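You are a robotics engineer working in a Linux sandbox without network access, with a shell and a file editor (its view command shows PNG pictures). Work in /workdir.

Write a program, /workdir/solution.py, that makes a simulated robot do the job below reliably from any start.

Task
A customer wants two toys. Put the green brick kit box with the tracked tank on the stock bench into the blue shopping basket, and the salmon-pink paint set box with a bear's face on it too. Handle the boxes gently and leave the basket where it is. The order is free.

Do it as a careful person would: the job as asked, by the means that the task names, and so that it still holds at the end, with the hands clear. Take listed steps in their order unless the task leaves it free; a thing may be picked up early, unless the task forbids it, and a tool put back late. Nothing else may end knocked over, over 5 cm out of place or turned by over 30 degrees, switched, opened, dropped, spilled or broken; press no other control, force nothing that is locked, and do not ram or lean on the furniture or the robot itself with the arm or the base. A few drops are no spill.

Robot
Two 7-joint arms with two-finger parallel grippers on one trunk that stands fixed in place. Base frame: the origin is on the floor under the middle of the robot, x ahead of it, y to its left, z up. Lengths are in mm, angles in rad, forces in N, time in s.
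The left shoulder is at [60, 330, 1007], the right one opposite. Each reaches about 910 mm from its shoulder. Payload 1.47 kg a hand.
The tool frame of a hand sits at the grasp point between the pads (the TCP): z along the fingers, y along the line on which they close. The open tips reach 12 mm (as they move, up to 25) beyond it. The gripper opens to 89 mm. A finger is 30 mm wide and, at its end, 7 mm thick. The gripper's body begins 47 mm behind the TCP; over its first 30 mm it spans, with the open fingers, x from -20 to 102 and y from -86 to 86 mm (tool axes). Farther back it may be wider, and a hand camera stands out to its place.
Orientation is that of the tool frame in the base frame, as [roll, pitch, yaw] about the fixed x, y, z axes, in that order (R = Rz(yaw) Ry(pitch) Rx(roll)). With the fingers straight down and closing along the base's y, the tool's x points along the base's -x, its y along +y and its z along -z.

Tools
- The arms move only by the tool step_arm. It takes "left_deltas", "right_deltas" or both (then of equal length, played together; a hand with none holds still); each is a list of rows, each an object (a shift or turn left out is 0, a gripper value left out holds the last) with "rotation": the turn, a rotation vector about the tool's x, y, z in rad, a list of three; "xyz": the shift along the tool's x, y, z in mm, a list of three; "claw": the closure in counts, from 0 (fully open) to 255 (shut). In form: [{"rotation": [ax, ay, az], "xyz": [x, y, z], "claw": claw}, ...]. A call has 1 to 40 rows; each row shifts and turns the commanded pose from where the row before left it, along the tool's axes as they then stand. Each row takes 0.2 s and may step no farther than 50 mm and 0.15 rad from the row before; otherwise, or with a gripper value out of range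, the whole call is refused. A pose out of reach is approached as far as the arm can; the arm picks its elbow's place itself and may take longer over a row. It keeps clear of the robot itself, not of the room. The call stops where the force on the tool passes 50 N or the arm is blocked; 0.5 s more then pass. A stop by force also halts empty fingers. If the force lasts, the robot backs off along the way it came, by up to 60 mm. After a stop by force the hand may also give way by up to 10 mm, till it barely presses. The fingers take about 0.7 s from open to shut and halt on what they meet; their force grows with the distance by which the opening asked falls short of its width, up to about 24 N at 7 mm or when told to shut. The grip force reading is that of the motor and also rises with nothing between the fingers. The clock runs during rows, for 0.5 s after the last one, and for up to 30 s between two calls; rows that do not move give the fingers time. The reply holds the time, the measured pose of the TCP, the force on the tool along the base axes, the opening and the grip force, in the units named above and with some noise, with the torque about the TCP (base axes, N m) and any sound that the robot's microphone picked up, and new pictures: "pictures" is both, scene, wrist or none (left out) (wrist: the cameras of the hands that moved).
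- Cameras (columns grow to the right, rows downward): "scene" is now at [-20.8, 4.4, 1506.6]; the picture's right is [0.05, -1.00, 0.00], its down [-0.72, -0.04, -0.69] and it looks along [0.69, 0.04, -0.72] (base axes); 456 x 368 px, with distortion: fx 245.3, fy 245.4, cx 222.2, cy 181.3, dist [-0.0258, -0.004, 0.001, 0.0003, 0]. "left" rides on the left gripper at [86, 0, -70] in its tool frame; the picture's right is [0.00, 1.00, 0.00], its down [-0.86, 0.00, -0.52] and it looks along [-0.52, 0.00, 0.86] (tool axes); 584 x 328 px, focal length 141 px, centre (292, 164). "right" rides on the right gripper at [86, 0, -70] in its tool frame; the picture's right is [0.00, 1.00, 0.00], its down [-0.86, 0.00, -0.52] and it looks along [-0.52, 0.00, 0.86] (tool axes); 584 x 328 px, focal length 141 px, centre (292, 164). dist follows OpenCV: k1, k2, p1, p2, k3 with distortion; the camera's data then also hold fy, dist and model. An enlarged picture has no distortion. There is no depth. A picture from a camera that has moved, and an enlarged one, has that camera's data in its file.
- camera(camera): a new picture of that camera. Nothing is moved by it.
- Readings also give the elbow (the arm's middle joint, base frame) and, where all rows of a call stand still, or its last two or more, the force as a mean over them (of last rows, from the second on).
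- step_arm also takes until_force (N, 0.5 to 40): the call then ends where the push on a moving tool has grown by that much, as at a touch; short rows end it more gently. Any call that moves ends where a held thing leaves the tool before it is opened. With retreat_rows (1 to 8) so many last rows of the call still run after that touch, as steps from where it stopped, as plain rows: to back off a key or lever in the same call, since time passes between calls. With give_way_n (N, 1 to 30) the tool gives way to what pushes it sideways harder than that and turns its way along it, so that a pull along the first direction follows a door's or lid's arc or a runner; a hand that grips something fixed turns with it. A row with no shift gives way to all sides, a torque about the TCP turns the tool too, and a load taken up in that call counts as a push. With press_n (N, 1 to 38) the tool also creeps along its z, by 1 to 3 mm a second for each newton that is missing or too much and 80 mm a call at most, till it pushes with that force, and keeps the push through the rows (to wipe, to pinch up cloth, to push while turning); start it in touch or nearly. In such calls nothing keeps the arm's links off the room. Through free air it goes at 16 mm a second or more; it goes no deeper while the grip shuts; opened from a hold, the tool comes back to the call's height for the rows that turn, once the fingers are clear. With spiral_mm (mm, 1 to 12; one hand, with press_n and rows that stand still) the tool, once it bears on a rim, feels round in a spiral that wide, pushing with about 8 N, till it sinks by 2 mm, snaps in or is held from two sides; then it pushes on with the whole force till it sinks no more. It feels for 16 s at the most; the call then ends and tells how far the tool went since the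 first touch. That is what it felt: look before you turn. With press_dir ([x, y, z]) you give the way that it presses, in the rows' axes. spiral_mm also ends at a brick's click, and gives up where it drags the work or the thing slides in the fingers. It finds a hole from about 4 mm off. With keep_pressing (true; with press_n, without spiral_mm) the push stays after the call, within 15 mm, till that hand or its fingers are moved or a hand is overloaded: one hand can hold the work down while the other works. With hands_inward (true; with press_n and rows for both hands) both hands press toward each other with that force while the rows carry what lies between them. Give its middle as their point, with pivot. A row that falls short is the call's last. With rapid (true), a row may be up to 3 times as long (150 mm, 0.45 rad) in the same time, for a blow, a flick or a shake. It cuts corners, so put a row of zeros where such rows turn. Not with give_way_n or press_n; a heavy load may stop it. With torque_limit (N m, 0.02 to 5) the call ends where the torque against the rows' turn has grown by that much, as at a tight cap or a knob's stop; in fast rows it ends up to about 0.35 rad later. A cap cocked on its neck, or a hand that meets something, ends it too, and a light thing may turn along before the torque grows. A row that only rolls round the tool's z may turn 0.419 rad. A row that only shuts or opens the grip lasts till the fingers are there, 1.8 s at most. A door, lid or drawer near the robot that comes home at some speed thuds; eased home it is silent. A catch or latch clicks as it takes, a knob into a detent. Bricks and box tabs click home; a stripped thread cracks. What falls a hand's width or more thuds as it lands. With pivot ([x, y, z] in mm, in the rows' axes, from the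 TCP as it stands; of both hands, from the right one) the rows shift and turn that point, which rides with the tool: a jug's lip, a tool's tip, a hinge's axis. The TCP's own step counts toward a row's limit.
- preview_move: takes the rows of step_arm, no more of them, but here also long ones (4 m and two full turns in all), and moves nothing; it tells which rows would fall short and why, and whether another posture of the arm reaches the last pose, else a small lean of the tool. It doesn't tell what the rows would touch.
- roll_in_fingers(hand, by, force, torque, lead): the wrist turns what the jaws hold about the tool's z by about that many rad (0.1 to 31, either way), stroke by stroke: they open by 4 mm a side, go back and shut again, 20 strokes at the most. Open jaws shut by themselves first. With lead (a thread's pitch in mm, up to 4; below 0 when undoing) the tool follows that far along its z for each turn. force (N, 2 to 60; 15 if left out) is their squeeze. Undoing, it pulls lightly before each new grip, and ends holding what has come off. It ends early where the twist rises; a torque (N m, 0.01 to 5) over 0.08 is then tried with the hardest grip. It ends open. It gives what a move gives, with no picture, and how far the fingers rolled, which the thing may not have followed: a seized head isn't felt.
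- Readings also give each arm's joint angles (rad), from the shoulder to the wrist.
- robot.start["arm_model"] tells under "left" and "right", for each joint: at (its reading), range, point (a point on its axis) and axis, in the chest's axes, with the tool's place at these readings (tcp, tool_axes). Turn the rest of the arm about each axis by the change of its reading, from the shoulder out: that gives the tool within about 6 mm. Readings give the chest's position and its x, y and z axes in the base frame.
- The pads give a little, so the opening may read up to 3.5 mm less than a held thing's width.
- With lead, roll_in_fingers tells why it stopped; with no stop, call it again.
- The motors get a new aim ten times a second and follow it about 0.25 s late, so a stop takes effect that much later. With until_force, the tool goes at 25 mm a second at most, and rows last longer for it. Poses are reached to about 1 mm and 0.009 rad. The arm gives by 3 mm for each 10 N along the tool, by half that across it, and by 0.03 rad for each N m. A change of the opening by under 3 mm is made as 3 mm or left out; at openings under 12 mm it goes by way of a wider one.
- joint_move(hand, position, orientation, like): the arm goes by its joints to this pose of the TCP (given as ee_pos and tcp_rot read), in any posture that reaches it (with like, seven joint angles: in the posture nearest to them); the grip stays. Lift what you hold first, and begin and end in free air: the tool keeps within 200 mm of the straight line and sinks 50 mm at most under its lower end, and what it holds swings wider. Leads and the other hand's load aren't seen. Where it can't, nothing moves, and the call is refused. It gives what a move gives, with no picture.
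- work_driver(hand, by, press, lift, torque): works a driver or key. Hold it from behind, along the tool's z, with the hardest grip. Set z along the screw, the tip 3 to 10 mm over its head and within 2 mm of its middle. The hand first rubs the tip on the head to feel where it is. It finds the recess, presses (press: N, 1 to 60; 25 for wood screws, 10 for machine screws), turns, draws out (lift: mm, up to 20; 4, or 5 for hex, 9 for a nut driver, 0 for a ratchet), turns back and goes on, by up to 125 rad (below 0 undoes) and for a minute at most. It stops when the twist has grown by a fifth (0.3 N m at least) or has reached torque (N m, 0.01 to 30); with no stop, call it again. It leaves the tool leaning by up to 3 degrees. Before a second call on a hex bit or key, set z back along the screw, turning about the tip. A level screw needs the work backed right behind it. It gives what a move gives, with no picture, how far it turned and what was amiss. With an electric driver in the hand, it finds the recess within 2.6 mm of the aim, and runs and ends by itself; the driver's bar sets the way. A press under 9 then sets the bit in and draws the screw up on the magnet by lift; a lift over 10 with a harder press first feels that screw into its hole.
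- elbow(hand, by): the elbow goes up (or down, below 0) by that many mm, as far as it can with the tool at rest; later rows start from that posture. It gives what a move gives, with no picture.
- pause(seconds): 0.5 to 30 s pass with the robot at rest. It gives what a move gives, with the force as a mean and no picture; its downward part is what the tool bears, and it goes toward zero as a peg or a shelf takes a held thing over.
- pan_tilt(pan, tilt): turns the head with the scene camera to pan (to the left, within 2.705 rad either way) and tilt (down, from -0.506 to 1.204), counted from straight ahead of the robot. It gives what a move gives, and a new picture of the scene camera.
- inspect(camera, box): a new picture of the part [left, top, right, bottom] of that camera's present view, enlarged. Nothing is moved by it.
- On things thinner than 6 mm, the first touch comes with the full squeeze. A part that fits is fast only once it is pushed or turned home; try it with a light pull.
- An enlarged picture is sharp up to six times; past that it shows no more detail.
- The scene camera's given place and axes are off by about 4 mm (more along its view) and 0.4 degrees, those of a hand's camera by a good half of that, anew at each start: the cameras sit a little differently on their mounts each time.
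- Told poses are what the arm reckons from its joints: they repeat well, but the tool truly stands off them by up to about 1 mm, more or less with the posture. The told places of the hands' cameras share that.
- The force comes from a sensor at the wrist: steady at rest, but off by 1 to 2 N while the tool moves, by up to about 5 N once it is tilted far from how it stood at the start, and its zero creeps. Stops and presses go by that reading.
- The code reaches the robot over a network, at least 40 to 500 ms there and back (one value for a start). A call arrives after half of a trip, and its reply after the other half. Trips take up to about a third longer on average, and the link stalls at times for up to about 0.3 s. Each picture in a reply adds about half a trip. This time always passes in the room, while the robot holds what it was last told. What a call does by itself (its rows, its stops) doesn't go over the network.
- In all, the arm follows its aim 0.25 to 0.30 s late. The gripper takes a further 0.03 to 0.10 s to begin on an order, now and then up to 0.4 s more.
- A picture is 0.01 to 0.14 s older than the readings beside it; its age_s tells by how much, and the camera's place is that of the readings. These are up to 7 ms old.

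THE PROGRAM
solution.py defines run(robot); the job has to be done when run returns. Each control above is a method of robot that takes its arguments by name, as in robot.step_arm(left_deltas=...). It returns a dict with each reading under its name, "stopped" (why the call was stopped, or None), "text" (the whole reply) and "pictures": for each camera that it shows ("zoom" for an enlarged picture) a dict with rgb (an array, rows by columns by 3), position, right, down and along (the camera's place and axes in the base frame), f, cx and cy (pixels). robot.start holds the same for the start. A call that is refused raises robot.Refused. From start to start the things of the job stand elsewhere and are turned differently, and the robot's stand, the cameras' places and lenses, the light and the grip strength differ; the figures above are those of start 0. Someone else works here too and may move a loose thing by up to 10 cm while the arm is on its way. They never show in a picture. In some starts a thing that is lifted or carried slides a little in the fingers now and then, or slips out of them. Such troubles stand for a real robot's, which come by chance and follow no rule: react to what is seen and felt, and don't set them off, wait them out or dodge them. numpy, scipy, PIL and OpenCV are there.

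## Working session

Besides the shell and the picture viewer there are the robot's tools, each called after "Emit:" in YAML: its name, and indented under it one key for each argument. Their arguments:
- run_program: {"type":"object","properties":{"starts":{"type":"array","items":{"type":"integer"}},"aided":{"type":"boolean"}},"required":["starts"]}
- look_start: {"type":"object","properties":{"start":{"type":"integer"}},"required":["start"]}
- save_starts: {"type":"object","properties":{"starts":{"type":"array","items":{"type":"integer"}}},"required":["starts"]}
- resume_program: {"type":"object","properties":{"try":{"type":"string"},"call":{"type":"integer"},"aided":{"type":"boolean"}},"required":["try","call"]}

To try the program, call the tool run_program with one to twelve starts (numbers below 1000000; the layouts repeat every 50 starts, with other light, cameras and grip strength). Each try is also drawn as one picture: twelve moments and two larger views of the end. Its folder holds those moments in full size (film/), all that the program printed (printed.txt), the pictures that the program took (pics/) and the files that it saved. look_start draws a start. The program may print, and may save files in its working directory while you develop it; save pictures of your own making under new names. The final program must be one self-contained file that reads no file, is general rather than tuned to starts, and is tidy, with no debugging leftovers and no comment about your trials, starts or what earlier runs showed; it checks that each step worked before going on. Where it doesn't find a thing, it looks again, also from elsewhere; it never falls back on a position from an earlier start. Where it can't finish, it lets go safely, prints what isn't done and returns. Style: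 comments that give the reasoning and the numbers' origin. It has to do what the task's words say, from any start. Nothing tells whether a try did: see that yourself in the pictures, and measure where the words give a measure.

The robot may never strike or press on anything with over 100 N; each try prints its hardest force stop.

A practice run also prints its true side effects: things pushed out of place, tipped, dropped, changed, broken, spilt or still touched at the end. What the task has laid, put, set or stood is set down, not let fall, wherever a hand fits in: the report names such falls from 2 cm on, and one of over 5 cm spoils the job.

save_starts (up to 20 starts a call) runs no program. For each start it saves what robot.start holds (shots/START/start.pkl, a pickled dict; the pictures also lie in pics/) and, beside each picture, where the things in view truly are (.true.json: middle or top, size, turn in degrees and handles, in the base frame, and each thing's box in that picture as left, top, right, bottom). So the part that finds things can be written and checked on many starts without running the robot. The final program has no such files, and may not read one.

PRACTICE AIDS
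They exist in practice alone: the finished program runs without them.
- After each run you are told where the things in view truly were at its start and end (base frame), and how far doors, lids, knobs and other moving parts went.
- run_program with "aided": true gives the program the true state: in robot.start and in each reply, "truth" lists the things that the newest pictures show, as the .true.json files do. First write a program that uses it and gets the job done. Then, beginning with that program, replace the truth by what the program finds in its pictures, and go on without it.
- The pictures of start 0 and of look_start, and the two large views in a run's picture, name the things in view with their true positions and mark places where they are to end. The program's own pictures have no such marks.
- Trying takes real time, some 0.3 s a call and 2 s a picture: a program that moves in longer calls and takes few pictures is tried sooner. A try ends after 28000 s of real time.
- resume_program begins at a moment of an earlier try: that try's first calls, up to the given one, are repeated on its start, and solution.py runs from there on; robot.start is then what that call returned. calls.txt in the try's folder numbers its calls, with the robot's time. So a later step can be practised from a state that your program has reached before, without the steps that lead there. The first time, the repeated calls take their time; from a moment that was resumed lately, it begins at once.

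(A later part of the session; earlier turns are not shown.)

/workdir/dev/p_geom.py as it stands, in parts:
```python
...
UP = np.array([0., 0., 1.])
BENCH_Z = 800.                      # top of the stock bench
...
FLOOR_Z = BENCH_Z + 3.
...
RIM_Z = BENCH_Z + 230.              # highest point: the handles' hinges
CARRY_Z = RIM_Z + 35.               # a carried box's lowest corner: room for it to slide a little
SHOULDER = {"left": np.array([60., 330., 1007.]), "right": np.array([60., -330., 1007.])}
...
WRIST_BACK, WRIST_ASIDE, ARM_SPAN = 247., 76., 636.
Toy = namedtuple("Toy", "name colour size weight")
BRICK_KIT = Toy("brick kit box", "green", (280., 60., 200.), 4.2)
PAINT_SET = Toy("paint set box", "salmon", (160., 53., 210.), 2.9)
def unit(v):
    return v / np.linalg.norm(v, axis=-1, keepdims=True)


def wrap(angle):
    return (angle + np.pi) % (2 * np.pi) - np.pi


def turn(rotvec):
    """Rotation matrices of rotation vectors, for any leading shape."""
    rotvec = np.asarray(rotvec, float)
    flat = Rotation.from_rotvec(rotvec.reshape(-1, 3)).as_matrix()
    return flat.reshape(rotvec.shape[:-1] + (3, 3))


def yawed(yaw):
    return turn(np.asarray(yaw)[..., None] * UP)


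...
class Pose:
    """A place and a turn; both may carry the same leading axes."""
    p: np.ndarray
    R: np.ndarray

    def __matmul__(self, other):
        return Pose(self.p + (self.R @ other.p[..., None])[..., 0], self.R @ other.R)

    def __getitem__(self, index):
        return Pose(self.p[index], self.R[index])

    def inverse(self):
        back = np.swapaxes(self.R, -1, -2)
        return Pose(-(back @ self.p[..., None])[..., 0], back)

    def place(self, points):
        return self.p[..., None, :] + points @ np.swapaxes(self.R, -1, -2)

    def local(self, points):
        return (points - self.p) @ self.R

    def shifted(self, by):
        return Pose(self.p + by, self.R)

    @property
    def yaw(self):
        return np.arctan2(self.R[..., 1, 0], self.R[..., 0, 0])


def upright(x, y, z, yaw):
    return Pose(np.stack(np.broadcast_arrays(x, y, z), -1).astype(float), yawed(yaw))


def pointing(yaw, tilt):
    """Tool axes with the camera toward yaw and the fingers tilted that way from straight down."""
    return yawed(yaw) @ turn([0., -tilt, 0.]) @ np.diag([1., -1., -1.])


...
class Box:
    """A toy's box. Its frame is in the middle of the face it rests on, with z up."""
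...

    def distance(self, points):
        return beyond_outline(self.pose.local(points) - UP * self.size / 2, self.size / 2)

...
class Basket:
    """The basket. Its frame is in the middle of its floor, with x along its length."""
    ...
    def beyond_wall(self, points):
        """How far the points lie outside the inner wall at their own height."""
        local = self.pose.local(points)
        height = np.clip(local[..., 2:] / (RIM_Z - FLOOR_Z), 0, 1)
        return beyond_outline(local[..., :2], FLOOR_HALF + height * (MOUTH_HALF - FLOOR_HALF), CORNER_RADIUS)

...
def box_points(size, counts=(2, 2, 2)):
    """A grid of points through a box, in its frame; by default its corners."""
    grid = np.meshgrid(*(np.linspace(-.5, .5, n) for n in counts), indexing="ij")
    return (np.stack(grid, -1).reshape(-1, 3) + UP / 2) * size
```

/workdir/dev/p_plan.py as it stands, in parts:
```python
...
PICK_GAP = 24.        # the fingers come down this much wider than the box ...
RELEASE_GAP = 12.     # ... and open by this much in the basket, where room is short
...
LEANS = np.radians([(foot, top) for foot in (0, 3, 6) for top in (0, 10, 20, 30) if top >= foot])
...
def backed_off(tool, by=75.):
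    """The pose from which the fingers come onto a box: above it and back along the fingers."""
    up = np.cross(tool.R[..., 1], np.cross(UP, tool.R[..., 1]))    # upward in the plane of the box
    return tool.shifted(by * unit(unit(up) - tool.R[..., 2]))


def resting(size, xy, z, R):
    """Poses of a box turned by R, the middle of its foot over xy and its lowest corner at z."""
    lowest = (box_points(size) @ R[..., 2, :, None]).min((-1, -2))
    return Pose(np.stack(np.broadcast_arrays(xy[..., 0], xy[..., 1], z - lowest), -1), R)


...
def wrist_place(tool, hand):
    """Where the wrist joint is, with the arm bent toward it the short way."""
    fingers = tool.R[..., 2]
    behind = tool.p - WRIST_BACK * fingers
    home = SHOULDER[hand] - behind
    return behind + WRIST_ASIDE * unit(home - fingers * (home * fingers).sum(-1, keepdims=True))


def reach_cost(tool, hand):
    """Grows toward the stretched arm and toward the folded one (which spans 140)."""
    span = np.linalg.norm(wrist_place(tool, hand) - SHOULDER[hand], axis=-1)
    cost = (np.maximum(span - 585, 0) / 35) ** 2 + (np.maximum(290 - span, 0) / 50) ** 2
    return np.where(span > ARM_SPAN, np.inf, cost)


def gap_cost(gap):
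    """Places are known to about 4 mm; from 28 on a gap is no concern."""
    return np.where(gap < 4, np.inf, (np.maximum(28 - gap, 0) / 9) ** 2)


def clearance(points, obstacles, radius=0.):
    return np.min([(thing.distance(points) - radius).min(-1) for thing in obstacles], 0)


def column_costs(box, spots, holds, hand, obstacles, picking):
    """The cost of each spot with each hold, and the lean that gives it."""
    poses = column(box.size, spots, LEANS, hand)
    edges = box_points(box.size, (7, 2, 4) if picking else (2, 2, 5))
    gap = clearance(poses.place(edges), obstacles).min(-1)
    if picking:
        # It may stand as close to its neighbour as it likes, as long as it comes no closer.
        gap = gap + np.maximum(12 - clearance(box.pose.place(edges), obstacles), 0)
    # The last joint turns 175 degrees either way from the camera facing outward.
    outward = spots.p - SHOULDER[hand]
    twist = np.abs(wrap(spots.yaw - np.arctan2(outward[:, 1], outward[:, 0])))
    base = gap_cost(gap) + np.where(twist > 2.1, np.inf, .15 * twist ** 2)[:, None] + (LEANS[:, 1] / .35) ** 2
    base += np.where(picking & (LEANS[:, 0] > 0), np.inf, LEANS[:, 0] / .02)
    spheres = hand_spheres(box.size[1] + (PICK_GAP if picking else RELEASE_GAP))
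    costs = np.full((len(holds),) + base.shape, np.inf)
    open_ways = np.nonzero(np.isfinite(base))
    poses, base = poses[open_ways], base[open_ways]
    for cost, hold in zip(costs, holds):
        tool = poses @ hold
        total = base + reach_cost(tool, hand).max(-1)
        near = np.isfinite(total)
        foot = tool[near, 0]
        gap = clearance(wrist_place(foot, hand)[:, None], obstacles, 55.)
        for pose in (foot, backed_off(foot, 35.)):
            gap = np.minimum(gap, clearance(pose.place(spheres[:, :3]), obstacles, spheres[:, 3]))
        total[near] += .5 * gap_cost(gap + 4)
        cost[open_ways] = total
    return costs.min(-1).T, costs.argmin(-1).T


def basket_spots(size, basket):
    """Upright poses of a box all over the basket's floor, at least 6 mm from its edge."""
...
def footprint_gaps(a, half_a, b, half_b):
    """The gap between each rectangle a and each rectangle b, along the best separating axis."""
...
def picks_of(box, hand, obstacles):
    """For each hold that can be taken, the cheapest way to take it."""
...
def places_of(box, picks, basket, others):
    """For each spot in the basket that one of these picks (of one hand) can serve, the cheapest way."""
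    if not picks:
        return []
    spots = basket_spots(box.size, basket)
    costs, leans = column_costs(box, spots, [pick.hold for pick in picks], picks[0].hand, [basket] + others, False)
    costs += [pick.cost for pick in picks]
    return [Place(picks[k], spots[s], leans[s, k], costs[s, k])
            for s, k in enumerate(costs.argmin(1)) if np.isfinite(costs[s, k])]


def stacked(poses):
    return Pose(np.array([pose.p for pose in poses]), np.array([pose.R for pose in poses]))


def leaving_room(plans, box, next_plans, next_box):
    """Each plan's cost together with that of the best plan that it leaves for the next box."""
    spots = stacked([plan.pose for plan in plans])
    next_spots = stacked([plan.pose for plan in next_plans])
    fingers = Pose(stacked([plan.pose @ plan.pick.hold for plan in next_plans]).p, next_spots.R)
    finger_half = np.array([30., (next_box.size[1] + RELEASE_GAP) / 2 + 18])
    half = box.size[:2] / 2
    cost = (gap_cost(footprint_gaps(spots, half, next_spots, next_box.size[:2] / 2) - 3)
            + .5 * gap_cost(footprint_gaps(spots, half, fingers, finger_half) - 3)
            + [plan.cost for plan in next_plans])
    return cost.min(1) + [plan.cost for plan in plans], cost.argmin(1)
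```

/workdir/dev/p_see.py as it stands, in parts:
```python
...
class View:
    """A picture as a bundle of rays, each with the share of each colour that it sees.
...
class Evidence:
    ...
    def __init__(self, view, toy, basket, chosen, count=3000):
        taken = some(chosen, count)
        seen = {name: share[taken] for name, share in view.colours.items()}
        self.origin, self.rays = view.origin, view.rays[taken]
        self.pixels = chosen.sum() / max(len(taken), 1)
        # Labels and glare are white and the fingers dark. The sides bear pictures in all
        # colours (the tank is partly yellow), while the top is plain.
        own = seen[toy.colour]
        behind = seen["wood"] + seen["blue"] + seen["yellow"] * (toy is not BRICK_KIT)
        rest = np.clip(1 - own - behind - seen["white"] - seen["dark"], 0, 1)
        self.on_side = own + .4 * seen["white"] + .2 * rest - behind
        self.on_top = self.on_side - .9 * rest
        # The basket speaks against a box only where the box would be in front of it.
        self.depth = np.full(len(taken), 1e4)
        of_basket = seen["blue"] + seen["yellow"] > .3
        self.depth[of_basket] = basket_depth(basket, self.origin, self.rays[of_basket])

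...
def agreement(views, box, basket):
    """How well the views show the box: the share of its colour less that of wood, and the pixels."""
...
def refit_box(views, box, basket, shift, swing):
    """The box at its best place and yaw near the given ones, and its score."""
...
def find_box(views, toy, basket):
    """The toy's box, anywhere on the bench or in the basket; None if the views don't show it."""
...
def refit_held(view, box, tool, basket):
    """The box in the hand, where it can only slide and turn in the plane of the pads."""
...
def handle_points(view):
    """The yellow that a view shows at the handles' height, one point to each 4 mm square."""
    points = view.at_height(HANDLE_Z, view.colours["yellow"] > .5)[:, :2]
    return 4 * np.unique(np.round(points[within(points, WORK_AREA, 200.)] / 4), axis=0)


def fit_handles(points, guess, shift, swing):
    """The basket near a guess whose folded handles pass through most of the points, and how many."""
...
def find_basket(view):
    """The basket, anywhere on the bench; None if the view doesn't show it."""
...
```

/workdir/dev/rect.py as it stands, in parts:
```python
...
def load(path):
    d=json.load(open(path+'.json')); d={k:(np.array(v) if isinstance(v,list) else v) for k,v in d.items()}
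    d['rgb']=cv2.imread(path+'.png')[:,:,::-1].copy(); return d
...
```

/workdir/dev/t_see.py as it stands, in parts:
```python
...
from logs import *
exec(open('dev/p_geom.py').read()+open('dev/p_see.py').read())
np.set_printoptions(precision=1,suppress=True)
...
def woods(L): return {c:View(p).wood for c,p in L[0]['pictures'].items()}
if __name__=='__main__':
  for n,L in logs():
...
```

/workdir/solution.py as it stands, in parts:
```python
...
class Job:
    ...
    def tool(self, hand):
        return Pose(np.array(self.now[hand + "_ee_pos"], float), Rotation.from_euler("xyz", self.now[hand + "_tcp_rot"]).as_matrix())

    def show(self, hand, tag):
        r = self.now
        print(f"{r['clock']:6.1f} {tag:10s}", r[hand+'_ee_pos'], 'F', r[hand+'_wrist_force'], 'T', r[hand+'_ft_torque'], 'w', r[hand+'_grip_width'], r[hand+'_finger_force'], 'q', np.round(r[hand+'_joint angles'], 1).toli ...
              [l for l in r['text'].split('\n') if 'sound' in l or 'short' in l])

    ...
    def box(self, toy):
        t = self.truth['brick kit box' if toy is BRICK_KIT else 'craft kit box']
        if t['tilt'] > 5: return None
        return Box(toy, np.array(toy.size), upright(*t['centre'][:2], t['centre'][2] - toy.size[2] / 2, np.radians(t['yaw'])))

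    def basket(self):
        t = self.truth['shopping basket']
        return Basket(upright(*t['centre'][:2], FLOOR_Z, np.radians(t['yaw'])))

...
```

```bash
cd /workdir && python3 - <<'EOF'
s=open('dev/p_plan.py').read()
s=s.replace('''def reach_cost(tool, hand):
    """Grows toward the stretched arm and toward the folded one (which spans 140)."""
    span = np.linalg.norm(wrist_place(tool, hand) - SHOULDER[hand], axis=-1)
''','''def arm_span(tool, hand):
    return np.linalg.norm(wrist_place(tool, hand) - SHOULDER[hand], axis=-1)


def drawn_in(tool, hand):
    """The pose, moved level toward the shoulder until it is well in reach."""
    while arm_span(tool, hand) > ARM_SPAN - 10 and np.hypot(*(tool.p - SHOULDER[hand])[:2]) > 300:
        tool = tool.shifted(5 * unit((SHOULDER[hand] - tool.p) * [1, 1, 0]))
    return tool


def forearm_points(tool, hand):
    """The wrist and two points toward the elbow, which stands up from the line to the shoulder."""
    wrist = wrist_place(tool, hand)
    rise = np.sqrt(np.maximum(649 ** 2 - arm_span(tool, hand) ** 2, 0)) / 2
    elbow = (wrist + SHOULDER[hand]) / 2 + .7 * rise[..., None] * UP
    return np.stack([wrist + share * (elbow - wrist) for share in (0, .3, .6)], -2)


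def reach_cost(tool, hand):
    """Grows toward the stretched arm and toward the folded one (which spans 140)."""
    span = arm_span(tool, hand)
''')
s=s.replace("gap = clearance(wrist_place(foot, hand)[:, None], obstacles, 55.)","gap = clearance(forearm_points(foot, hand), obstacles, 55.)")
s=s.replace("+ (LEANS[:, 1] / .35) ** 2","+ LEANS[:, 1] / .17")
s=s.replace('''    spots = basket_spots(box.size, basket)
    costs, leans = column_costs(box, spots, [pick.hold for pick in picks], picks[0].hand, [basket] + others, False)
    costs += [pick.cost for pick in picks]
''','''    spots = basket_spots(box.size, basket)
    crowding = np.zeros(len(spots.p))
    for other in others:
        crowding += gap_cost(footprint_gaps(spots, box.size[:2] / 2, other.pose[None], other.size[:2] / 2)[:, 0] - 3)
    spots, crowding = spots[np.isfinite(crowding)], crowding[np.isfinite(crowding)]
    if not len(crowding):
        return []
    costs, leans = column_costs(box, spots, [pick.hold for pick in picks], picks[0].hand, [basket] + others, False)
    costs += crowding[:, None] + [pick.cost for pick in picks]
''')
s=s.replace("    edges = box_points(box.size, (7, 2, 4) if picking else (2, 2, 5))","    edges = box_points(box.size, (7, 2, 4) if picking else (2, 2, 5))")
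s+='''

def plans_for(box, basket, others):
    """All ways to bring a box into the basket with the nearer hand or, failing that, the other."""
    for hand in sorted(SHOULDER, key=lambda hand: np.linalg.norm(SHOULDER[hand] - box.middle)):
        plans = places_of(box, picks_of(box, hand, [basket] + others), basket, others)
        if plans:
            break
    return plans


def best_plan(box, basket, others):
    """The cheapest way for this box that leaves room for one that is still to come; None if there is none."""
    plans = plans_for(box, basket, others)
    if not plans:
        return None
    costs = np.array([plan.cost for plan in plans])
    for other in others:
        later = [] if basket.holds(other) else plans_for(other, basket, [])
        if later:
            costs = np.minimum(leaving_room(plans, box, later, other), costs + 1000)
    return plans[costs.argmin()]
'''
s=s.replace("    return cost.min(1) + [plan.cost for plan in plans], cost.argmin(1)","    return cost.min(1) + [plan.cost for plan in plans]")
open('dev/p_plan.py','w').write(s)
s=open('dev/p_geom.py').read()
s=s.replace('''    def distance(self, points):
        # Wall and handle''','''    def holds(self, box):
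        """Whether the box is down in the basket, and doesn't lie on its rim."""
        return self.beyond_wall(box.middle) < 0 and box.middle[2] < RIM_Z - 20

    def distance(self, points):
        # Wall and handle''')
s=s.replace('''    @property
    def middle(self):''','''    @property
    def corners(self):
        return self.pose.place(box_points(self.size))

    @property
    def middle(self):''')
open('dev/p_geom.py','w').write(s)
EOF
cat > dev/p_job.py <<'EOF'


# ---------------------------------------------------------------------------
# Moving
# ---------------------------------------------------------------------------
FULL_OPENING = 88.8
CLEAR_Z = RIM_Z + 90.       # with the TCP this high, the whole hand passes over everything
PARK_JOINTS = [-.6, -.6, 0, 1.9, 0, 1.4, -.6]       # elbow up, all joints far from their stops
FLIP = np.diag([1., -1., -1.])


class Trouble(Exception):
    """A step didn't work; the bench has to be looked over anew."""


def rows_through(start, path, step, swing):
    """step_arm's rows for straight moves through the poses of a path."""
    rows, at = [], start
    for goal in path:
        rotvec = Rotation.from_matrix(at.R.T @ goal.R).as_rotvec()
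        count = int(max(np.linalg.norm(goal.p - at.p) / step, np.linalg.norm(rotvec) / swing)) + 1
        for k in range(count):
            axes = at.R @ turn(rotvec * k / count)
            rows.append({"xyz": ((goal.p - at.p) @ axes / count).tolist(), "rotation": (rotvec / count).tolist()})
        at = goal
    return rows


def glide(start, goal, hand, count=6):
    """Tool poses from start to goal that turn the way round on which the last joint has no stop."""
    def split(tool):
        back = -tool.R[:, 2]
        lean = np.cross(UP, back) / np.sinc(np.arccos(np.clip(back[2], -1, 1)) / np.pi)
        level = Pose(tool.p, turn(-lean) @ tool.R)
        outward = np.arctan2(*(tool.p - SHOULDER[hand])[1::-1])
        return np.concatenate([tool.p, lean, [outward + wrap(level.yaw - outward)]])

    x = np.linspace(split(start), split(goal), count + 1)[1:]
    return Pose(x[:, :3], turn(x[:, 3:6]) @ yawed(x[:, 6]) @ FLIP)


def viewpoint(target, hand):
    """A pose from which the hand's camera looks down on a place, as steeply as the reach allows."""
    toward = (target - SHOULDER[hand]) * [1, 1, 0]
    # The camera sits 86 ahead of the TCP and looks 31 degrees back from the fingers.
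    tool = Pose(np.append(target[:2], RIM_Z + 200), pointing(np.arctan2(toward[1], toward[0]), .7))
    return drawn_in(tool.shifted(-50 * unit(toward)), hand)


class Body:
    """The robot, with its latest readings."""

    def __init__(self, robot):
        self.robot, self.now = robot, robot.start
        # At the start all three cameras see the bare bench.
        self.wood = {name: View(picture).wood for name, picture in robot.start["pictures"].items()}

    def tool(self, hand):
        R = Rotation.from_euler("xyz", self.now[hand + "_tcp_rot"]).as_matrix()
        return Pose(np.array(self.now[hand + "_ee_pos"], float), R)

    def look(self, camera):
        return View(self.robot.camera(camera=camera)["pictures"][camera], self.wood[camera])

    def look_with_head(self, pan=0., tilt=.75):
        self.now = self.robot.pan_tilt(pan=pan, tilt=tilt)
        return View(self.now["pictures"]["scene"], self.wood["scene"])

    def move(self, hand, path, step=40., swing=.12, **options):
        """Follows the path; tells whether the tool got to its end."""
        rows = rows_through(self.tool(hand), path, step, swing)
        for k in range(0, len(rows), 40):
            self.now = self.robot.step_arm(**{hand + "_deltas": rows[k:k + 40]}, **options)
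            if self.now["stopped"]:
                return False
        return np.linalg.norm(self.tool(hand).p - path[-1].p) < 6

    def fingers(self, hand, opening):
        claw = round(255 * max(1 - opening / FULL_OPENING, 0))
        self.now = self.robot.step_arm(**{hand + "_deltas": [{"claw": claw}]})

    def grips(self, hand, box):
        return abs(self.now[hand + "_grip_width"] - box.size[1]) < 6

    def travel(self, hand, goal):
        """Takes the empty hand to a pose, over the top of everything."""
        start = self.tool(hand)
        rise = max(CLEAR_Z - goal.p[2], 0) * UP
        over = drawn_in(goal.shifted(rise), hand)
        return self.move(hand, [drawn_in(pose, hand) for pose in glide(start, over, hand)] + [goal])

    def withdraw(self, hand):
        """Takes the fingers off whatever is between them, the way they came, and up."""
        start = self.tool(hand)
        if start.p[2] < CLEAR_Z - 10:
            off = drawn_in(backed_off(start, 60.), hand)
            self.move(hand, [off], step=15.)
            self.move(hand, [drawn_in(off.shifted(max(CLEAR_Z - off.p[2], 0) * UP), hand)])

    def park(self, hand):
        """Takes the hand out to the side, where the head sees past it."""
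        goal = Pose(np.array([330., np.copysign(520., SHOULDER[hand][1]), 1270.]), pointing(0., .4))
        if np.linalg.norm(self.tool(hand).p - goal.p) < 10:
            return
        self.withdraw(hand)
        if self.tool(hand).p[2] < CLEAR_Z + 60:
            self.travel(hand, goal)
        try:
            self.now = self.robot.joint_move(hand=hand, position=goal.p.tolist(), like=PARK_JOINTS,
                                             orientation=Rotation.from_matrix(goal.R).as_euler("xyz").tolist())
        except self.robot.Refused:
            self.travel(hand, goal)


# ---------------------------------------------------------------------------
# The job
# ---------------------------------------------------------------------------
TOYS = (BRICK_KIT, PAINT_SET)       # the long box first: it has the fewer places in the basket
ROUNDS = 14


def apart(box, other):
    """How far a box's corners are from those of the other; a half turn makes no difference."""
    return np.linalg.norm(box.corners[:, None] - other.corners, axis=-1).min(1).max()


class Job:
    def __init__(self, robot):
        self.body = Body(robot)
        self.basket = None
        self.boxes = {}

    def run(self):
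        for _ in range(ROUNDS):
            try:
                self.survey()
                if not self.missing():
                    break
                self.deliver(self.missing()[0])
            except Trouble as trouble:
                print("Looking again:", trouble)
        for hand in SHOULDER:
            self.body.park(hand)
        for toy in self.missing():
            print(f"Not done: the {toy.name} is not in the basket.")

    def missing(self):
        return [toy for toy in TOYS if toy not in self.boxes or not self.basket.holds(self.boxes[toy])]

    def others(self, toy):
        return [box for box in self.boxes.values() if box.toy is not toy]

    def survey(self):
        """Finds the basket and the boxes anew, with the head and then with a hand over the basket."""
        body = self.body
        for hand in SHOULDER:
            body.park(hand)
        views = [body.look_with_head()]
        self.boxes = {}
        self.basket = find_basket(views[0])
        if self.basket is None:
            raise Trouble("the basket isn't in sight")
        brick = find_box(views, BRICK_KIT, self.basket)
        hand = "left" if brick and self.basket.holds(brick) else "right"
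        body.travel(hand, viewpoint(self.basket.pose.p, hand))
        views.append(body.look(hand))
        self.basket, _ = fit_handles(handle_points(views[1]), self.basket.pose, 25., .08)
        for toy in TOYS:
            box = find_box(views, toy, self.basket)
            if box:
                self.boxes[toy] = box

    def deliver(self, toy):
        if toy not in self.boxes:
            raise Trouble(f"the {toy.name} isn't in sight")
        plan = self.approach(toy)
        pick = plan.pick
        carry = Carry(self.body, pick, replace(self.boxes[toy], pose=pick.pose), self.basket)
        try:
            carry.lift()
            carry.cross(plan.pose, plan.lean)
            self.check_basket(pick.hand)
            carry.set_down(plan.pose, plan.lean)
        except Trouble:
            carry.put_back()
            raise

    def approach(self, toy):
        """Brings the open fingers astride the box; returns the plan for it."""
        body = self.body
        for _ in range(4):
            box = self.boxes[toy]
            plan = best_plan(box, self.basket, self.others(toy))
            if plan is None:
                raise Trouble(f"the {toy.name} can't be brought into the basket from where it is")
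            hand, grip = plan.pick.hand, plan.pick.pose @ plan.pick.hold
            body.park("left" if hand == "right" else "right")
            body.fingers(hand, FULL_OPENING)
            if not body.travel(hand, drawn_in(backed_off(grip, 110.), hand)):
                raise Trouble("the hand didn't get over the box")
            # From here the hand's camera tells the box's place to about 3 mm.
            views = [body.look(hand)]
            seen, _ = refit_box(views, box, self.basket, 25., .2)
            if agreement(views, seen, self.basket) < .55:
                raise Trouble(f"the {toy.name} is no longer where it was")
            self.boxes[toy] = seen
            if apart(seen, box) < 5:
                break
        else:
            raise Trouble(f"the {toy.name} doesn't stay in one place")
        if abs(wrap(2 * (plan.pick.pose.yaw - box.pose.yaw))) < .1:
            body.fingers(hand, box.size[1] + PICK_GAP)
        if not (body.move(hand, [drawn_in(backed_off(grip, 65.), hand)]) and body.move(hand, [grip], until_force=4)):
            raise Trouble("the fingers met something on their way down")
        views = [body.look(hand)]
        if agreement(views, box, self.basket) < .5:
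            raise Trouble(f"the {toy.name} is not between the fingers")
        return plan

    def check_basket(self, hand):
        points = np.concatenate([handle_points(self.body.look(camera)) for camera in ("scene", hand)])
        _, here = fit_handles(points, self.basket.pose, 10., .03)
        _, elsewhere = fit_handles(points, self.basket.pose, 110., .6)
        if elsewhere > 1.2 * here:
            raise Trouble("the basket has been moved")


class Carry:
    """One box on its way in one hand."""

    def __init__(self, body, pick, box, basket):
        self.body, self.pick, self.hand, self.basket = body, pick, pick.hand, basket
        self.box, self.hold = box, pick.hold
        self.way_up = None
        self.first_sight = None

    def held(self):
        return replace(self.box, pose=self.body.tool(self.hand) @ self.hold.inverse())

    def column(self, spot, lean):
        return column(self.box.size, spot[None], LEANS[[lean]], self.hand)[0, 0]

    def follow(self, poses, **options):
        """Takes the box through these poses."""
        arrived = self.body.move(self.hand, list(poses @ self.hold), **options)
        if not self.body.grips(self.hand, self.box):
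            raise Trouble(f"the {self.box.toy.name} slipped out")
        return arrived

    def check_grip(self):
        """Sees how the box has slid in the fingers since they shut on it."""
        tool = self.body.tool(self.hand)
        seen = refit_held(self.body.look(self.hand), self.held(), tool, self.basket)
        sight = seen.pose.inverse() @ tool
        if self.first_sight is None:
            self.first_sight = sight
        hold = sight @ self.first_sight.inverse() @ self.pick.hold
        if apart(replace(seen, pose=tool @ hold.inverse()), self.held()) > 6:
            self.hold = hold

    def lift(self):
        body, hand = self.body, self.hand
        body.fingers(hand, 0.)
        if not body.grips(hand, self.box):
            raise Trouble(f"the fingers missed the {self.box.toy.name}")
        self.check_grip()
        self.way_up = self.column(self.pick.pose, self.pick.lean)
        if not (self.follow(self.way_up[:1].shifted(15 * UP), step=8.) and self.follow(self.way_up[1:], step=25.)):
            raise Trouble(f"the {self.box.toy.name} didn't come up")
        self.check_grip()

    def cross(self, spot, lean):
        """Takes the box to the top of a spot's column, with its lowest corner above the rim."""
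        top = self.column(spot, lean)[-1]
        poses = glide(self.body.tool(self.hand), top @ self.hold, self.hand) @ self.hold.inverse()
        poses = resting(self.box.size, poses.p, CARRY_Z, poses.R)
        if not self.follow(poses, step=30., swing=.08):
            raise Trouble(f"the {self.box.toy.name} didn't get over its place")
        self.check_grip()

    def set_down(self, spot, lean):
        """Lowers the box till it stands, and lets go."""
        self.way_up = self.column(spot, lean)
        way_down = self.way_up[-2::-1]
        way_down.p[-1, 2] -= 15
        arrived = self.follow(way_down, until_force=5)
        self.check_grip()
        if arrived or not self.body.now["stopped"] or self.held().corners[:, 2].min() > spot.p[2] + 15:
            raise Trouble(f"the {self.box.toy.name} didn't come to stand on the floor")
        self.let_go()

    def let_go(self):
        self.body.fingers(self.hand, self.box.size[1] + RELEASE_GAP)
        self.body.withdraw(self.hand)

    def put_back(self):
        """After trouble: a box that is still held goes back to where it stood."""
        if self.body.grips(self.hand, self.box):
            higher = self.way_up[self.way_up.p[:, 2] > self.held().pose.p[2]]
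            if len(higher.p):
                self.follow(higher, step=25.)
            self.cross(self.pick.pose, self.pick.lean)
            self.set_down(self.pick.pose, self.pick.lean)
        elif self.way_up is None:
            self.body.fingers(self.hand, FULL_OPENING)
        self.body.withdraw(self.hand)


def run(robot):
    Job(robot).run()
EOF
cat > dev/p_debug.py <<'EOF'


# ---- development instrumentation (not part of the final program) ----
import pickle, time, traceback
np.set_printoptions(precision=1, suppress=True)
LOG, TRUTH = [], {}
class Spy:
    def __init__(s, robot):
        s.r, s.start, s.Refused = robot, robot.start, robot.Refused
        s.now = robot.start; s.n = 0
        s.note('start', {}, robot.start)
    def note(s, name, kw, r):
        import sys as _s
        f = _s._getframe(2); st = []
        while f and len(st) < 5:
            st.append(f.f_code.co_name); f = f.f_back
        tag = '<'.join(x for x in st if x not in ('move', 'run', 'follow', 'look', 'deliver', '<module>', '<listcomp>'))
        for t in r.get('truth', []): TRUTH[t['name']] = t
        if 'clock' in r and 'left_ee_pos' in r: s.now = r
        if r.get('pictures'):
            LOG.append(dict(tag=tag, n=s.n, pictures=r['pictures'], truth=dict(TRUTH), seen=[t['name'] for t in r.get('truth', [])],
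                            now={k: v for k, v in s.now.items() if k not in ('pictures', 'truth', 'arm_model')}))
        hands = [h for h in SHOULDER if h + '_deltas' in kw or kw.get('hand') == h]
        for h in hands:
            print(f"{s.n:3d} {r['clock']:6.1f} {h[0]} {tag[:26]:26s}", np.round(r[h+'_ee_pos']).astype(int).tolist(), 'F', r[h+'_wrist_force'], 'w', r[h+'_grip_width'], r[h+'_finger_force'],
                  'el', np.round(r[h+'_elbow']).astype(int).tolist(), 'q7 %.1f' % r[h+'_joint angles'][6], r['stopped'] or '', *[l for l in r['text'].split('\n') if 'sound' in l or 'short' in l])
        if 'truth' in r and r.get('pictures') and name != 'start':
            print('        truth', [(t['name'][:5], t['centre'], t['yaw'], t['tilt']) for t in r['truth'] if 'kit' in t['name'] or 'shopping' in t['name']])
    def __getattr__(s, name):
        def call(**kw):
            r = getattr(s.r, name)(**kw); s.n += 1
            s.note(name, kw, r); return r
        return call
def _d(b): return 'None' if b is None else f"{b.middle if isinstance(b, Box) else b.pose.p} yaw {np.degrees(b.pose.yaw):.1f} tilt {np.degrees(np.arccos(np.clip(b.pose.R[2,2],-1,1))):.0f}" + (f" h{b.size[2]:.0f}" if isinstance(b, Box) else '')
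def _wrap(owner, name, after):
    fn = owner[name] if isinstance(owner, dict) else getattr(owner, name)
    def w(*a, **k):
        r = fn(*a, **k); after(r, *a); return r
    if isinstance(owner, dict): owner[name] = w
    else: setattr(owner, name, w)
_wrap(Job, 'survey', lambda r, j: print('SURVEY basket', _d(j.basket), *['| ' + t.colour + ' ' + _d(b) for t, b in j.boxes.items()]))
_wrap(globals(), 'agreement', lambda r, v, b, k: print(f'        agree {r:.2f} {b.toy.colour} {len(v)}v', _d(b)))
_wrap(globals(), 'fit_handles', lambda r, p, g, *a: print(f'        handles {r[1]:.0f}/{len(p)}', _d(r[0])))
_wrap(globals(), 'best_plan', lambda p, box, k, o: p and print('PLAN', box.toy.colour, p.pick.hand, 'cost %.1f/%.1f' % (p.pick.cost, p.cost), 'tilt', np.degrees(np.arccos(-p.pick.hold.R[2, 2])).round(), p.pick.hold.p.round(), 'askew', wrap(2 * (p.pick.pose.yaw - box.pose.yaw)).round(2) / 2, np.degrees(LEANS[[p.pick.lean, p.lean]]).round().tolist(), (k.pose.inverse() @ p.pose).p.round()[:2], np.degrees((k.pose.inverse() @ p.pose).yaw).round()))
_wrap(Carry, 'check_grip', lambda r, c: print('        grip slid', c.hold.p - c.pick.hold.p, 'turn %.1f' % np.degrees(Rotation.from_matrix(c.hold.R @ c.pick.hold.R.T).as_rotvec()[1]), 'low %.0f' % c.held().corners[:, 2].min(), _d(c.held())))
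_run = run
def run(robot):
    try:
        _run(Spy(robot))
    except Exception:
        traceback.print_exc(file=__import__('sys').stdout); raise
    finally:
        pickle.dump(LOG, open('log2.pkl', 'wb'))
        print('\n' * 3 + ' ' * 3000)
EOF
cat > dev/mk.sh <<'EOF'
#!/bin/sh
cd /workdir
if [ "$1" = final ]; then cat dev/p_geom.py dev/p_see.py dev/p_plan.py dev/p_job.py > solution.py
else cat dev/p_geom.py dev/p_see.py dev/p_plan.py dev/p_job.py dev/p_debug.py $1 > solution.py; fi
python3 -c "import solution" && wc -l solution.py; rm -rf __pycache__
EOF
chmod +x dev/mk.sh; dev/mk.sh
cat > dev/t_plan.py <<'EOF'
import sys, json, time
exec(open('dev/p_geom.py').read()+open('dev/p_plan.py').read())
np.set_printoptions(precision=0,suppress=True)
def layout(i):
    t={x['name']:x for x in json.load(open(f'shots/{i}/pics/000_scene.true.json'))['things']}
    mk=lambda toy,n: Box(toy,np.array(toy.size),upright(*t[n]['centre'][:2],BENCH_Z,np.radians(t[n]['yaw'])))
    b=t['shopping basket']
    return mk(BRICK_KIT,'brick kit box'),mk(PAINT_SET,'craft kit box'),Basket(upright(*b['centre'][:2],FLOOR_Z,np.radians(b['yaw'])))
def desc(p,k,box):
    if p is None: return 'NONE'
    l=k.pose.inverse()@p.pose
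    return f"{p.pick.hand[0]} c{p.pick.cost:4.1f}/{p.cost:4.1f} tilt {np.degrees(np.arccos(-p.pick.hold.R[2,2])):2.0f} off {-p.pick.hold.p[0]:2.0f} ask {wrap(2*(p.pick.pose.yaw-box.pose.yaw))/2:4.1f} {np.degrees(LEANS[[p.pick.lean,p.lean]]).ravel()} {l.p[:2]} {np.degrees(l.yaw):4.0f}"
if __name__=='__main__':
  for i in map(int,sys.argv[1:]) if sys.argv[1:] else range(20):
    a,b,k=layout(i); t0=time.time()
    pa=best_plan(a,k,[b]); t1=time.time()
    pb=best_plan(b,k,[replace(a,pose=pa.pose)]) if pa else None
    print(f'{i:2d} {t1-t0:.0f}s {time.time()-t1:.0f}s',desc(pa,k,a),' | ',desc(pb,k,b),flush=True)
EOF
python3 dev/t_plan.py 0 1 2 3 4 5 6 7 8 9 > /tmp/a.txt 2>&1 & python3 dev/t_plan.py 10 11 12 13 14 15 16 17 18 19 > /tmp/b.txt 2>&1; wait; cat /tmp/a.txt /tmp/b.txt
```

```text
1011 solution.py
 0 7s 1s r c 1.3/ 5.3 tilt 38 off  0 ask  0.0 [ 0.  0.  0. 20.] [ 6. 49.]  180  |  l c 1.4/ 4.2 tilt 38 off 14 ask  0.0 [ 0.  0.  0. 20.] [ 59. -52.]  180
 1 11s 1s r c 3.4/ 4.2 tilt 38 off  0 ask -0.0 [ 0. 20.  0.  0.] [-5. 37.] -173  |  l c 0.2/ 1.3 tilt 15 off 14 ask  0.0 [0. 0. 0. 0.] [ 59. -52.]  180
 2 9s 1s r c 2.3/ 4.1 tilt 38 off 25 ask  0.0 [0. 0. 0. 0.] [  6. -49.]    0  |  l c 3.4/ 4.2 tilt 38 off 14 ask -0.0 [ 0. 10.  0.  0.] [-59.  52.]    0
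 3 7s 0s r c 2.6/ 7.0 tilt 38 off 25 ask -0.0 [ 0.  0.  0. 20.] [-10. -19.]  -15  |  l c 0.9/ 6.9 tilt 28 off  0 ask  0.0 [ 0.  0.  0. 20.] [71. 48.]  -15
 4 7s 1s r c 1.3/ 5.6 tilt 38 off  0 ask  0.0 [ 0.  0.  0. 20.] [ -6. -49.]   -0  |  l c 1.4/ 3.3 tilt 38 off 14 ask  0.0 [ 0.  0.  0. 10.] [-59.  52.]   -0
 5 13s 1s r c 0.5/ 2.1 tilt 15 off  0 ask  0.0 [ 0.  0.  0. 10.] [  5. -37.]    7  |  l c 0.9/ 1.7 tilt 28 off 14 ask  0.0 [0. 0. 0. 0.] [-59.  52.]    0
 6 10s 1s r c 1.1/ 4.0 tilt 28 off 25 ask  0.0 [ 0.  0.  0. 10.] [ 6. 49.]  180  |  l c 2.9/ 5.2 tilt 28 off  0 ask  0.0 [ 0. 10.  0. 10.] [ 59. -52.]  180
 7 4s 0s r c 7.2/18.3 tilt 53 off 50 ask  0.0 [ 0.  0.  0. 20.] [-33.   4.]  -30  |  l c 2.1/22.2 tilt 28 off 43 ask  0.0 [ 0.  0.  3. 20.] [123.  20.]  -75
 8 10s 1s r c 1.1/ 3.3 tilt 28 off 25 ask  0.0 [0. 0. 0. 0.] [ -6. -49.]    0  |  l c 1.4/ 2.3 tilt 38 off 14 ask  0.0 [0. 0. 0. 0.] [-59.  52.]    0
 9 10s 1s r c 6.1/ 8.3 tilt 38 off 25 ask  0.0 [ 0. 10.  0.  0.] [ -6. -49.]    0  |  l c 1.3/ 2.1 tilt 38 off  0 ask -0.0 [0. 0. 0. 0.] [-59.  52.]    0
10 10s 1s r c 1.9/ 3.7 tilt 38 off 25 ask  0.0 [0. 0. 0. 0.] [ -6. -49.]    0  |  l c 3.7/ 4.8 tilt 28 off 14 ask  0.0 [ 0. 20.  0.  0.] [-59.  52.]    0
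11 11s 1s r c 0.6/ 2.9 tilt 28 off  0 ask  0.0 [0. 0. 0. 0.] [ 6. 49.]  180  |  l c 0.8/ 1.6 tilt 28 off  0 ask  0.0 [0. 0. 0. 0.] [ 59. -52.]  180
12 11s 1s r c 0.1/ 2.7 tilt 15 off  0 ask  0.0 [0. 0. 0. 0.] [ -6. -49.]   -0  |  l c 0.7/ 1.7 tilt 28 off  0 ask  0.0 [0. 0. 0. 0.] [-59.  52.]   -0
13 9s 1s r c 1.9/ 3.9 tilt 38 off  0 ask  0.0 [0. 0. 0. 0.] [ -6. -49.]    0  |  l c 3.0/ 3.9 tilt 38 off 14 ask  0.0 [ 0. 10.  0.  0.] [-59.  52.]    0
14 9s 1s r c 5.0/10.3 tilt 53 off 50 ask  0.0 [ 0.  0.  0. 20.] [17. 11.]  158  |  l c 0.8/ 8.7 tilt 15 off 14 ask  0.0 [ 0.  0.  0. 20.] [-74. -65.]    0
15 8s 1s r c19.0/20.9 tilt 46 off  0 ask  0.4 [0. 0. 0. 0.] [ -6. -49.]    0  |  l c 1.0/ 2.9 tilt 28 off 14 ask -0.0 [ 0.  0.  0. 10.] [-59.  52.]    0
16 13s 1s r c 0.6/ 1.2 tilt 28 off  0 ask  0.0 [0. 0. 0. 0.] [  5. -37.] -173  |  l c 3.4/ 4.4 tilt 28 off 14 ask  0.0 [ 0. 20.  0.  0.] [-59.  52.]   -0
17 12s 1s r c 2.4/ 3.2 tilt 38 off  0 ask  0.0 [ 0. 10.  0.  0.] [-5. 37.] -173  |  l c 0.7/ 1.5 tilt 28 off 14 ask  0.0 [0. 0. 0. 0.] [ 59. -52.]  180
18 11s 1s r c 0.6/ 2.4 tilt 28 off  0 ask -0.0 [ 0.  0.  0. 10.] [  5. -37.]    7  |  l c 3.0/ 3.8 tilt 28 off 43 ask -0.0 [0. 0. 0. 0.] [-59.  52.]    0
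19 9s 1s r c 1.3/ 3.3 tilt 38 off  0 ask  0.0 [0. 0. 0. 0.] [ 6. 49.]  180  |  l c 3.0/ 4.8 tilt 28 off 14 ask  0.0 [ 0. 20.  0. 10.] [ 59. -52.]  180
```

Emit:
run_program:
  starts: [1,3,15]
  aided: true

```text
start 1: the program ran to its end; ended at 335 s after 110 calls; force stops 0; side effects: none; picture: runs/008_start1/film.png
truly, at the start (base frame, mm): brick kit box middle [843.0, -351.0, 900.0], turned 164.0 degrees; shopping basket middle [526.0, -27.0, 908.0], turned 178.0 degrees; craft kit box middle [464.0, 338.0, 905.0], turned -14.0 degrees; right basket handle middle [360.0, -20.0, 1021.0], turned to -0.0 degrees (shut 0.0, open 97.0); sticky hand toy middle [455.0, -520.0, 814.0], turned -90.0 degrees
truly, at the end (base frame, mm): brick kit box middle [529.0, -75.0, 903.0], turned 178.0 degrees; shopping basket middle [526.0, -27.0, 908.0], turned 178.0 degrees; craft kit box middle [464.0, 338.0, 905.0], turned -14.0 degrees
truly, parts that move: right basket handle turns from 0 (shut) to 97 (open) degrees: -0 at the start, -0 to -0 on the way, -0 at the end; left basket handle turns from 0 (shut) to 97 (open) degrees: -0 at the start, -0 to -0 on the way, -0 at the end; top bench drawer unit drawer slides from 0 (shut) to 475 (open) mm: 0 at the start, 0 to 0 on the way, 0 at the end

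start 3: the program ran to its end; ended at 155 s after 65 calls; force stops 0; side effects: none; picture: runs/008_start3/film.png
truly, at the start (base frame, mm): brick kit box middle [482.0, -221.0, 900.0], turned 180.0 degrees; shopping basket middle [739.0, 139.0, 908.0], turned 77.0 degrees; craft kit box middle [473.0, 292.0, 905.0], turned 81.0 degrees
truly, at the end (base frame, mm): brick kit box middle [765.0, 131.0, 903.0], turned -118.0 degrees; shopping basket middle [739.0, 139.0, 908.0], turned 77.0 degrees; craft kit box middle [706.0, 214.0, 908.0], turned 62.0 degrees
truly, parts that move: left basket handle turns from 0 (shut) to 97 (open) degrees: -0 at the start, -0 to -0 on the way, -0 at the end; right basket handle turns from 0 (shut) to 97 (open) degrees: -0 at the start, -0 to -0 on the way, -0 at the end; top bench drawer unit drawer slides from 0 (shut) to 475 (open) mm: 0 at the start, 0 to 0 on the way, 0 at the end

start 15: the program ran to its end; ended at 257 s after 104 calls; force stops 0; side effects: none; picture: runs/008_start15/film.png
truly, at the start (base frame, mm): brick kit box middle [663.0, -287.0, 900.0], turned 170.0 degrees; shopping basket middle [700.0, -50.0, 908.0], turned 0.0 degrees; craft kit box middle [481.0, 326.0, 905.0], turned 98.0 degrees; left basket handle middle [534.0, -50.0, 1021.0], turned to -0.0 degrees (shut 0.0, open 97.0)
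truly, at the end (base frame, mm): brick kit box middle [702.0, -100.0, 903.0], turned 179.0 degrees; shopping basket middle [700.0, -50.0, 908.0], turned 0.0 degrees; craft kit box middle [639.0, 0.0, 908.0], turned -180.0 degrees
truly, parts that move: left basket handle turns from 0 (shut) to 97 (open) degrees: -0 at the start, -0 to -0 on the way, -0 at the end; right basket handle turns from 0 (shut) to 97 (open) degrees: -0 at the start, -0 to -0 on the way, -0 at the end; top bench drawer unit drawer slides from 0 (shut) to 475 (open) mm: 0 at the start, 0 to 0 on the way, 0 at the end
```

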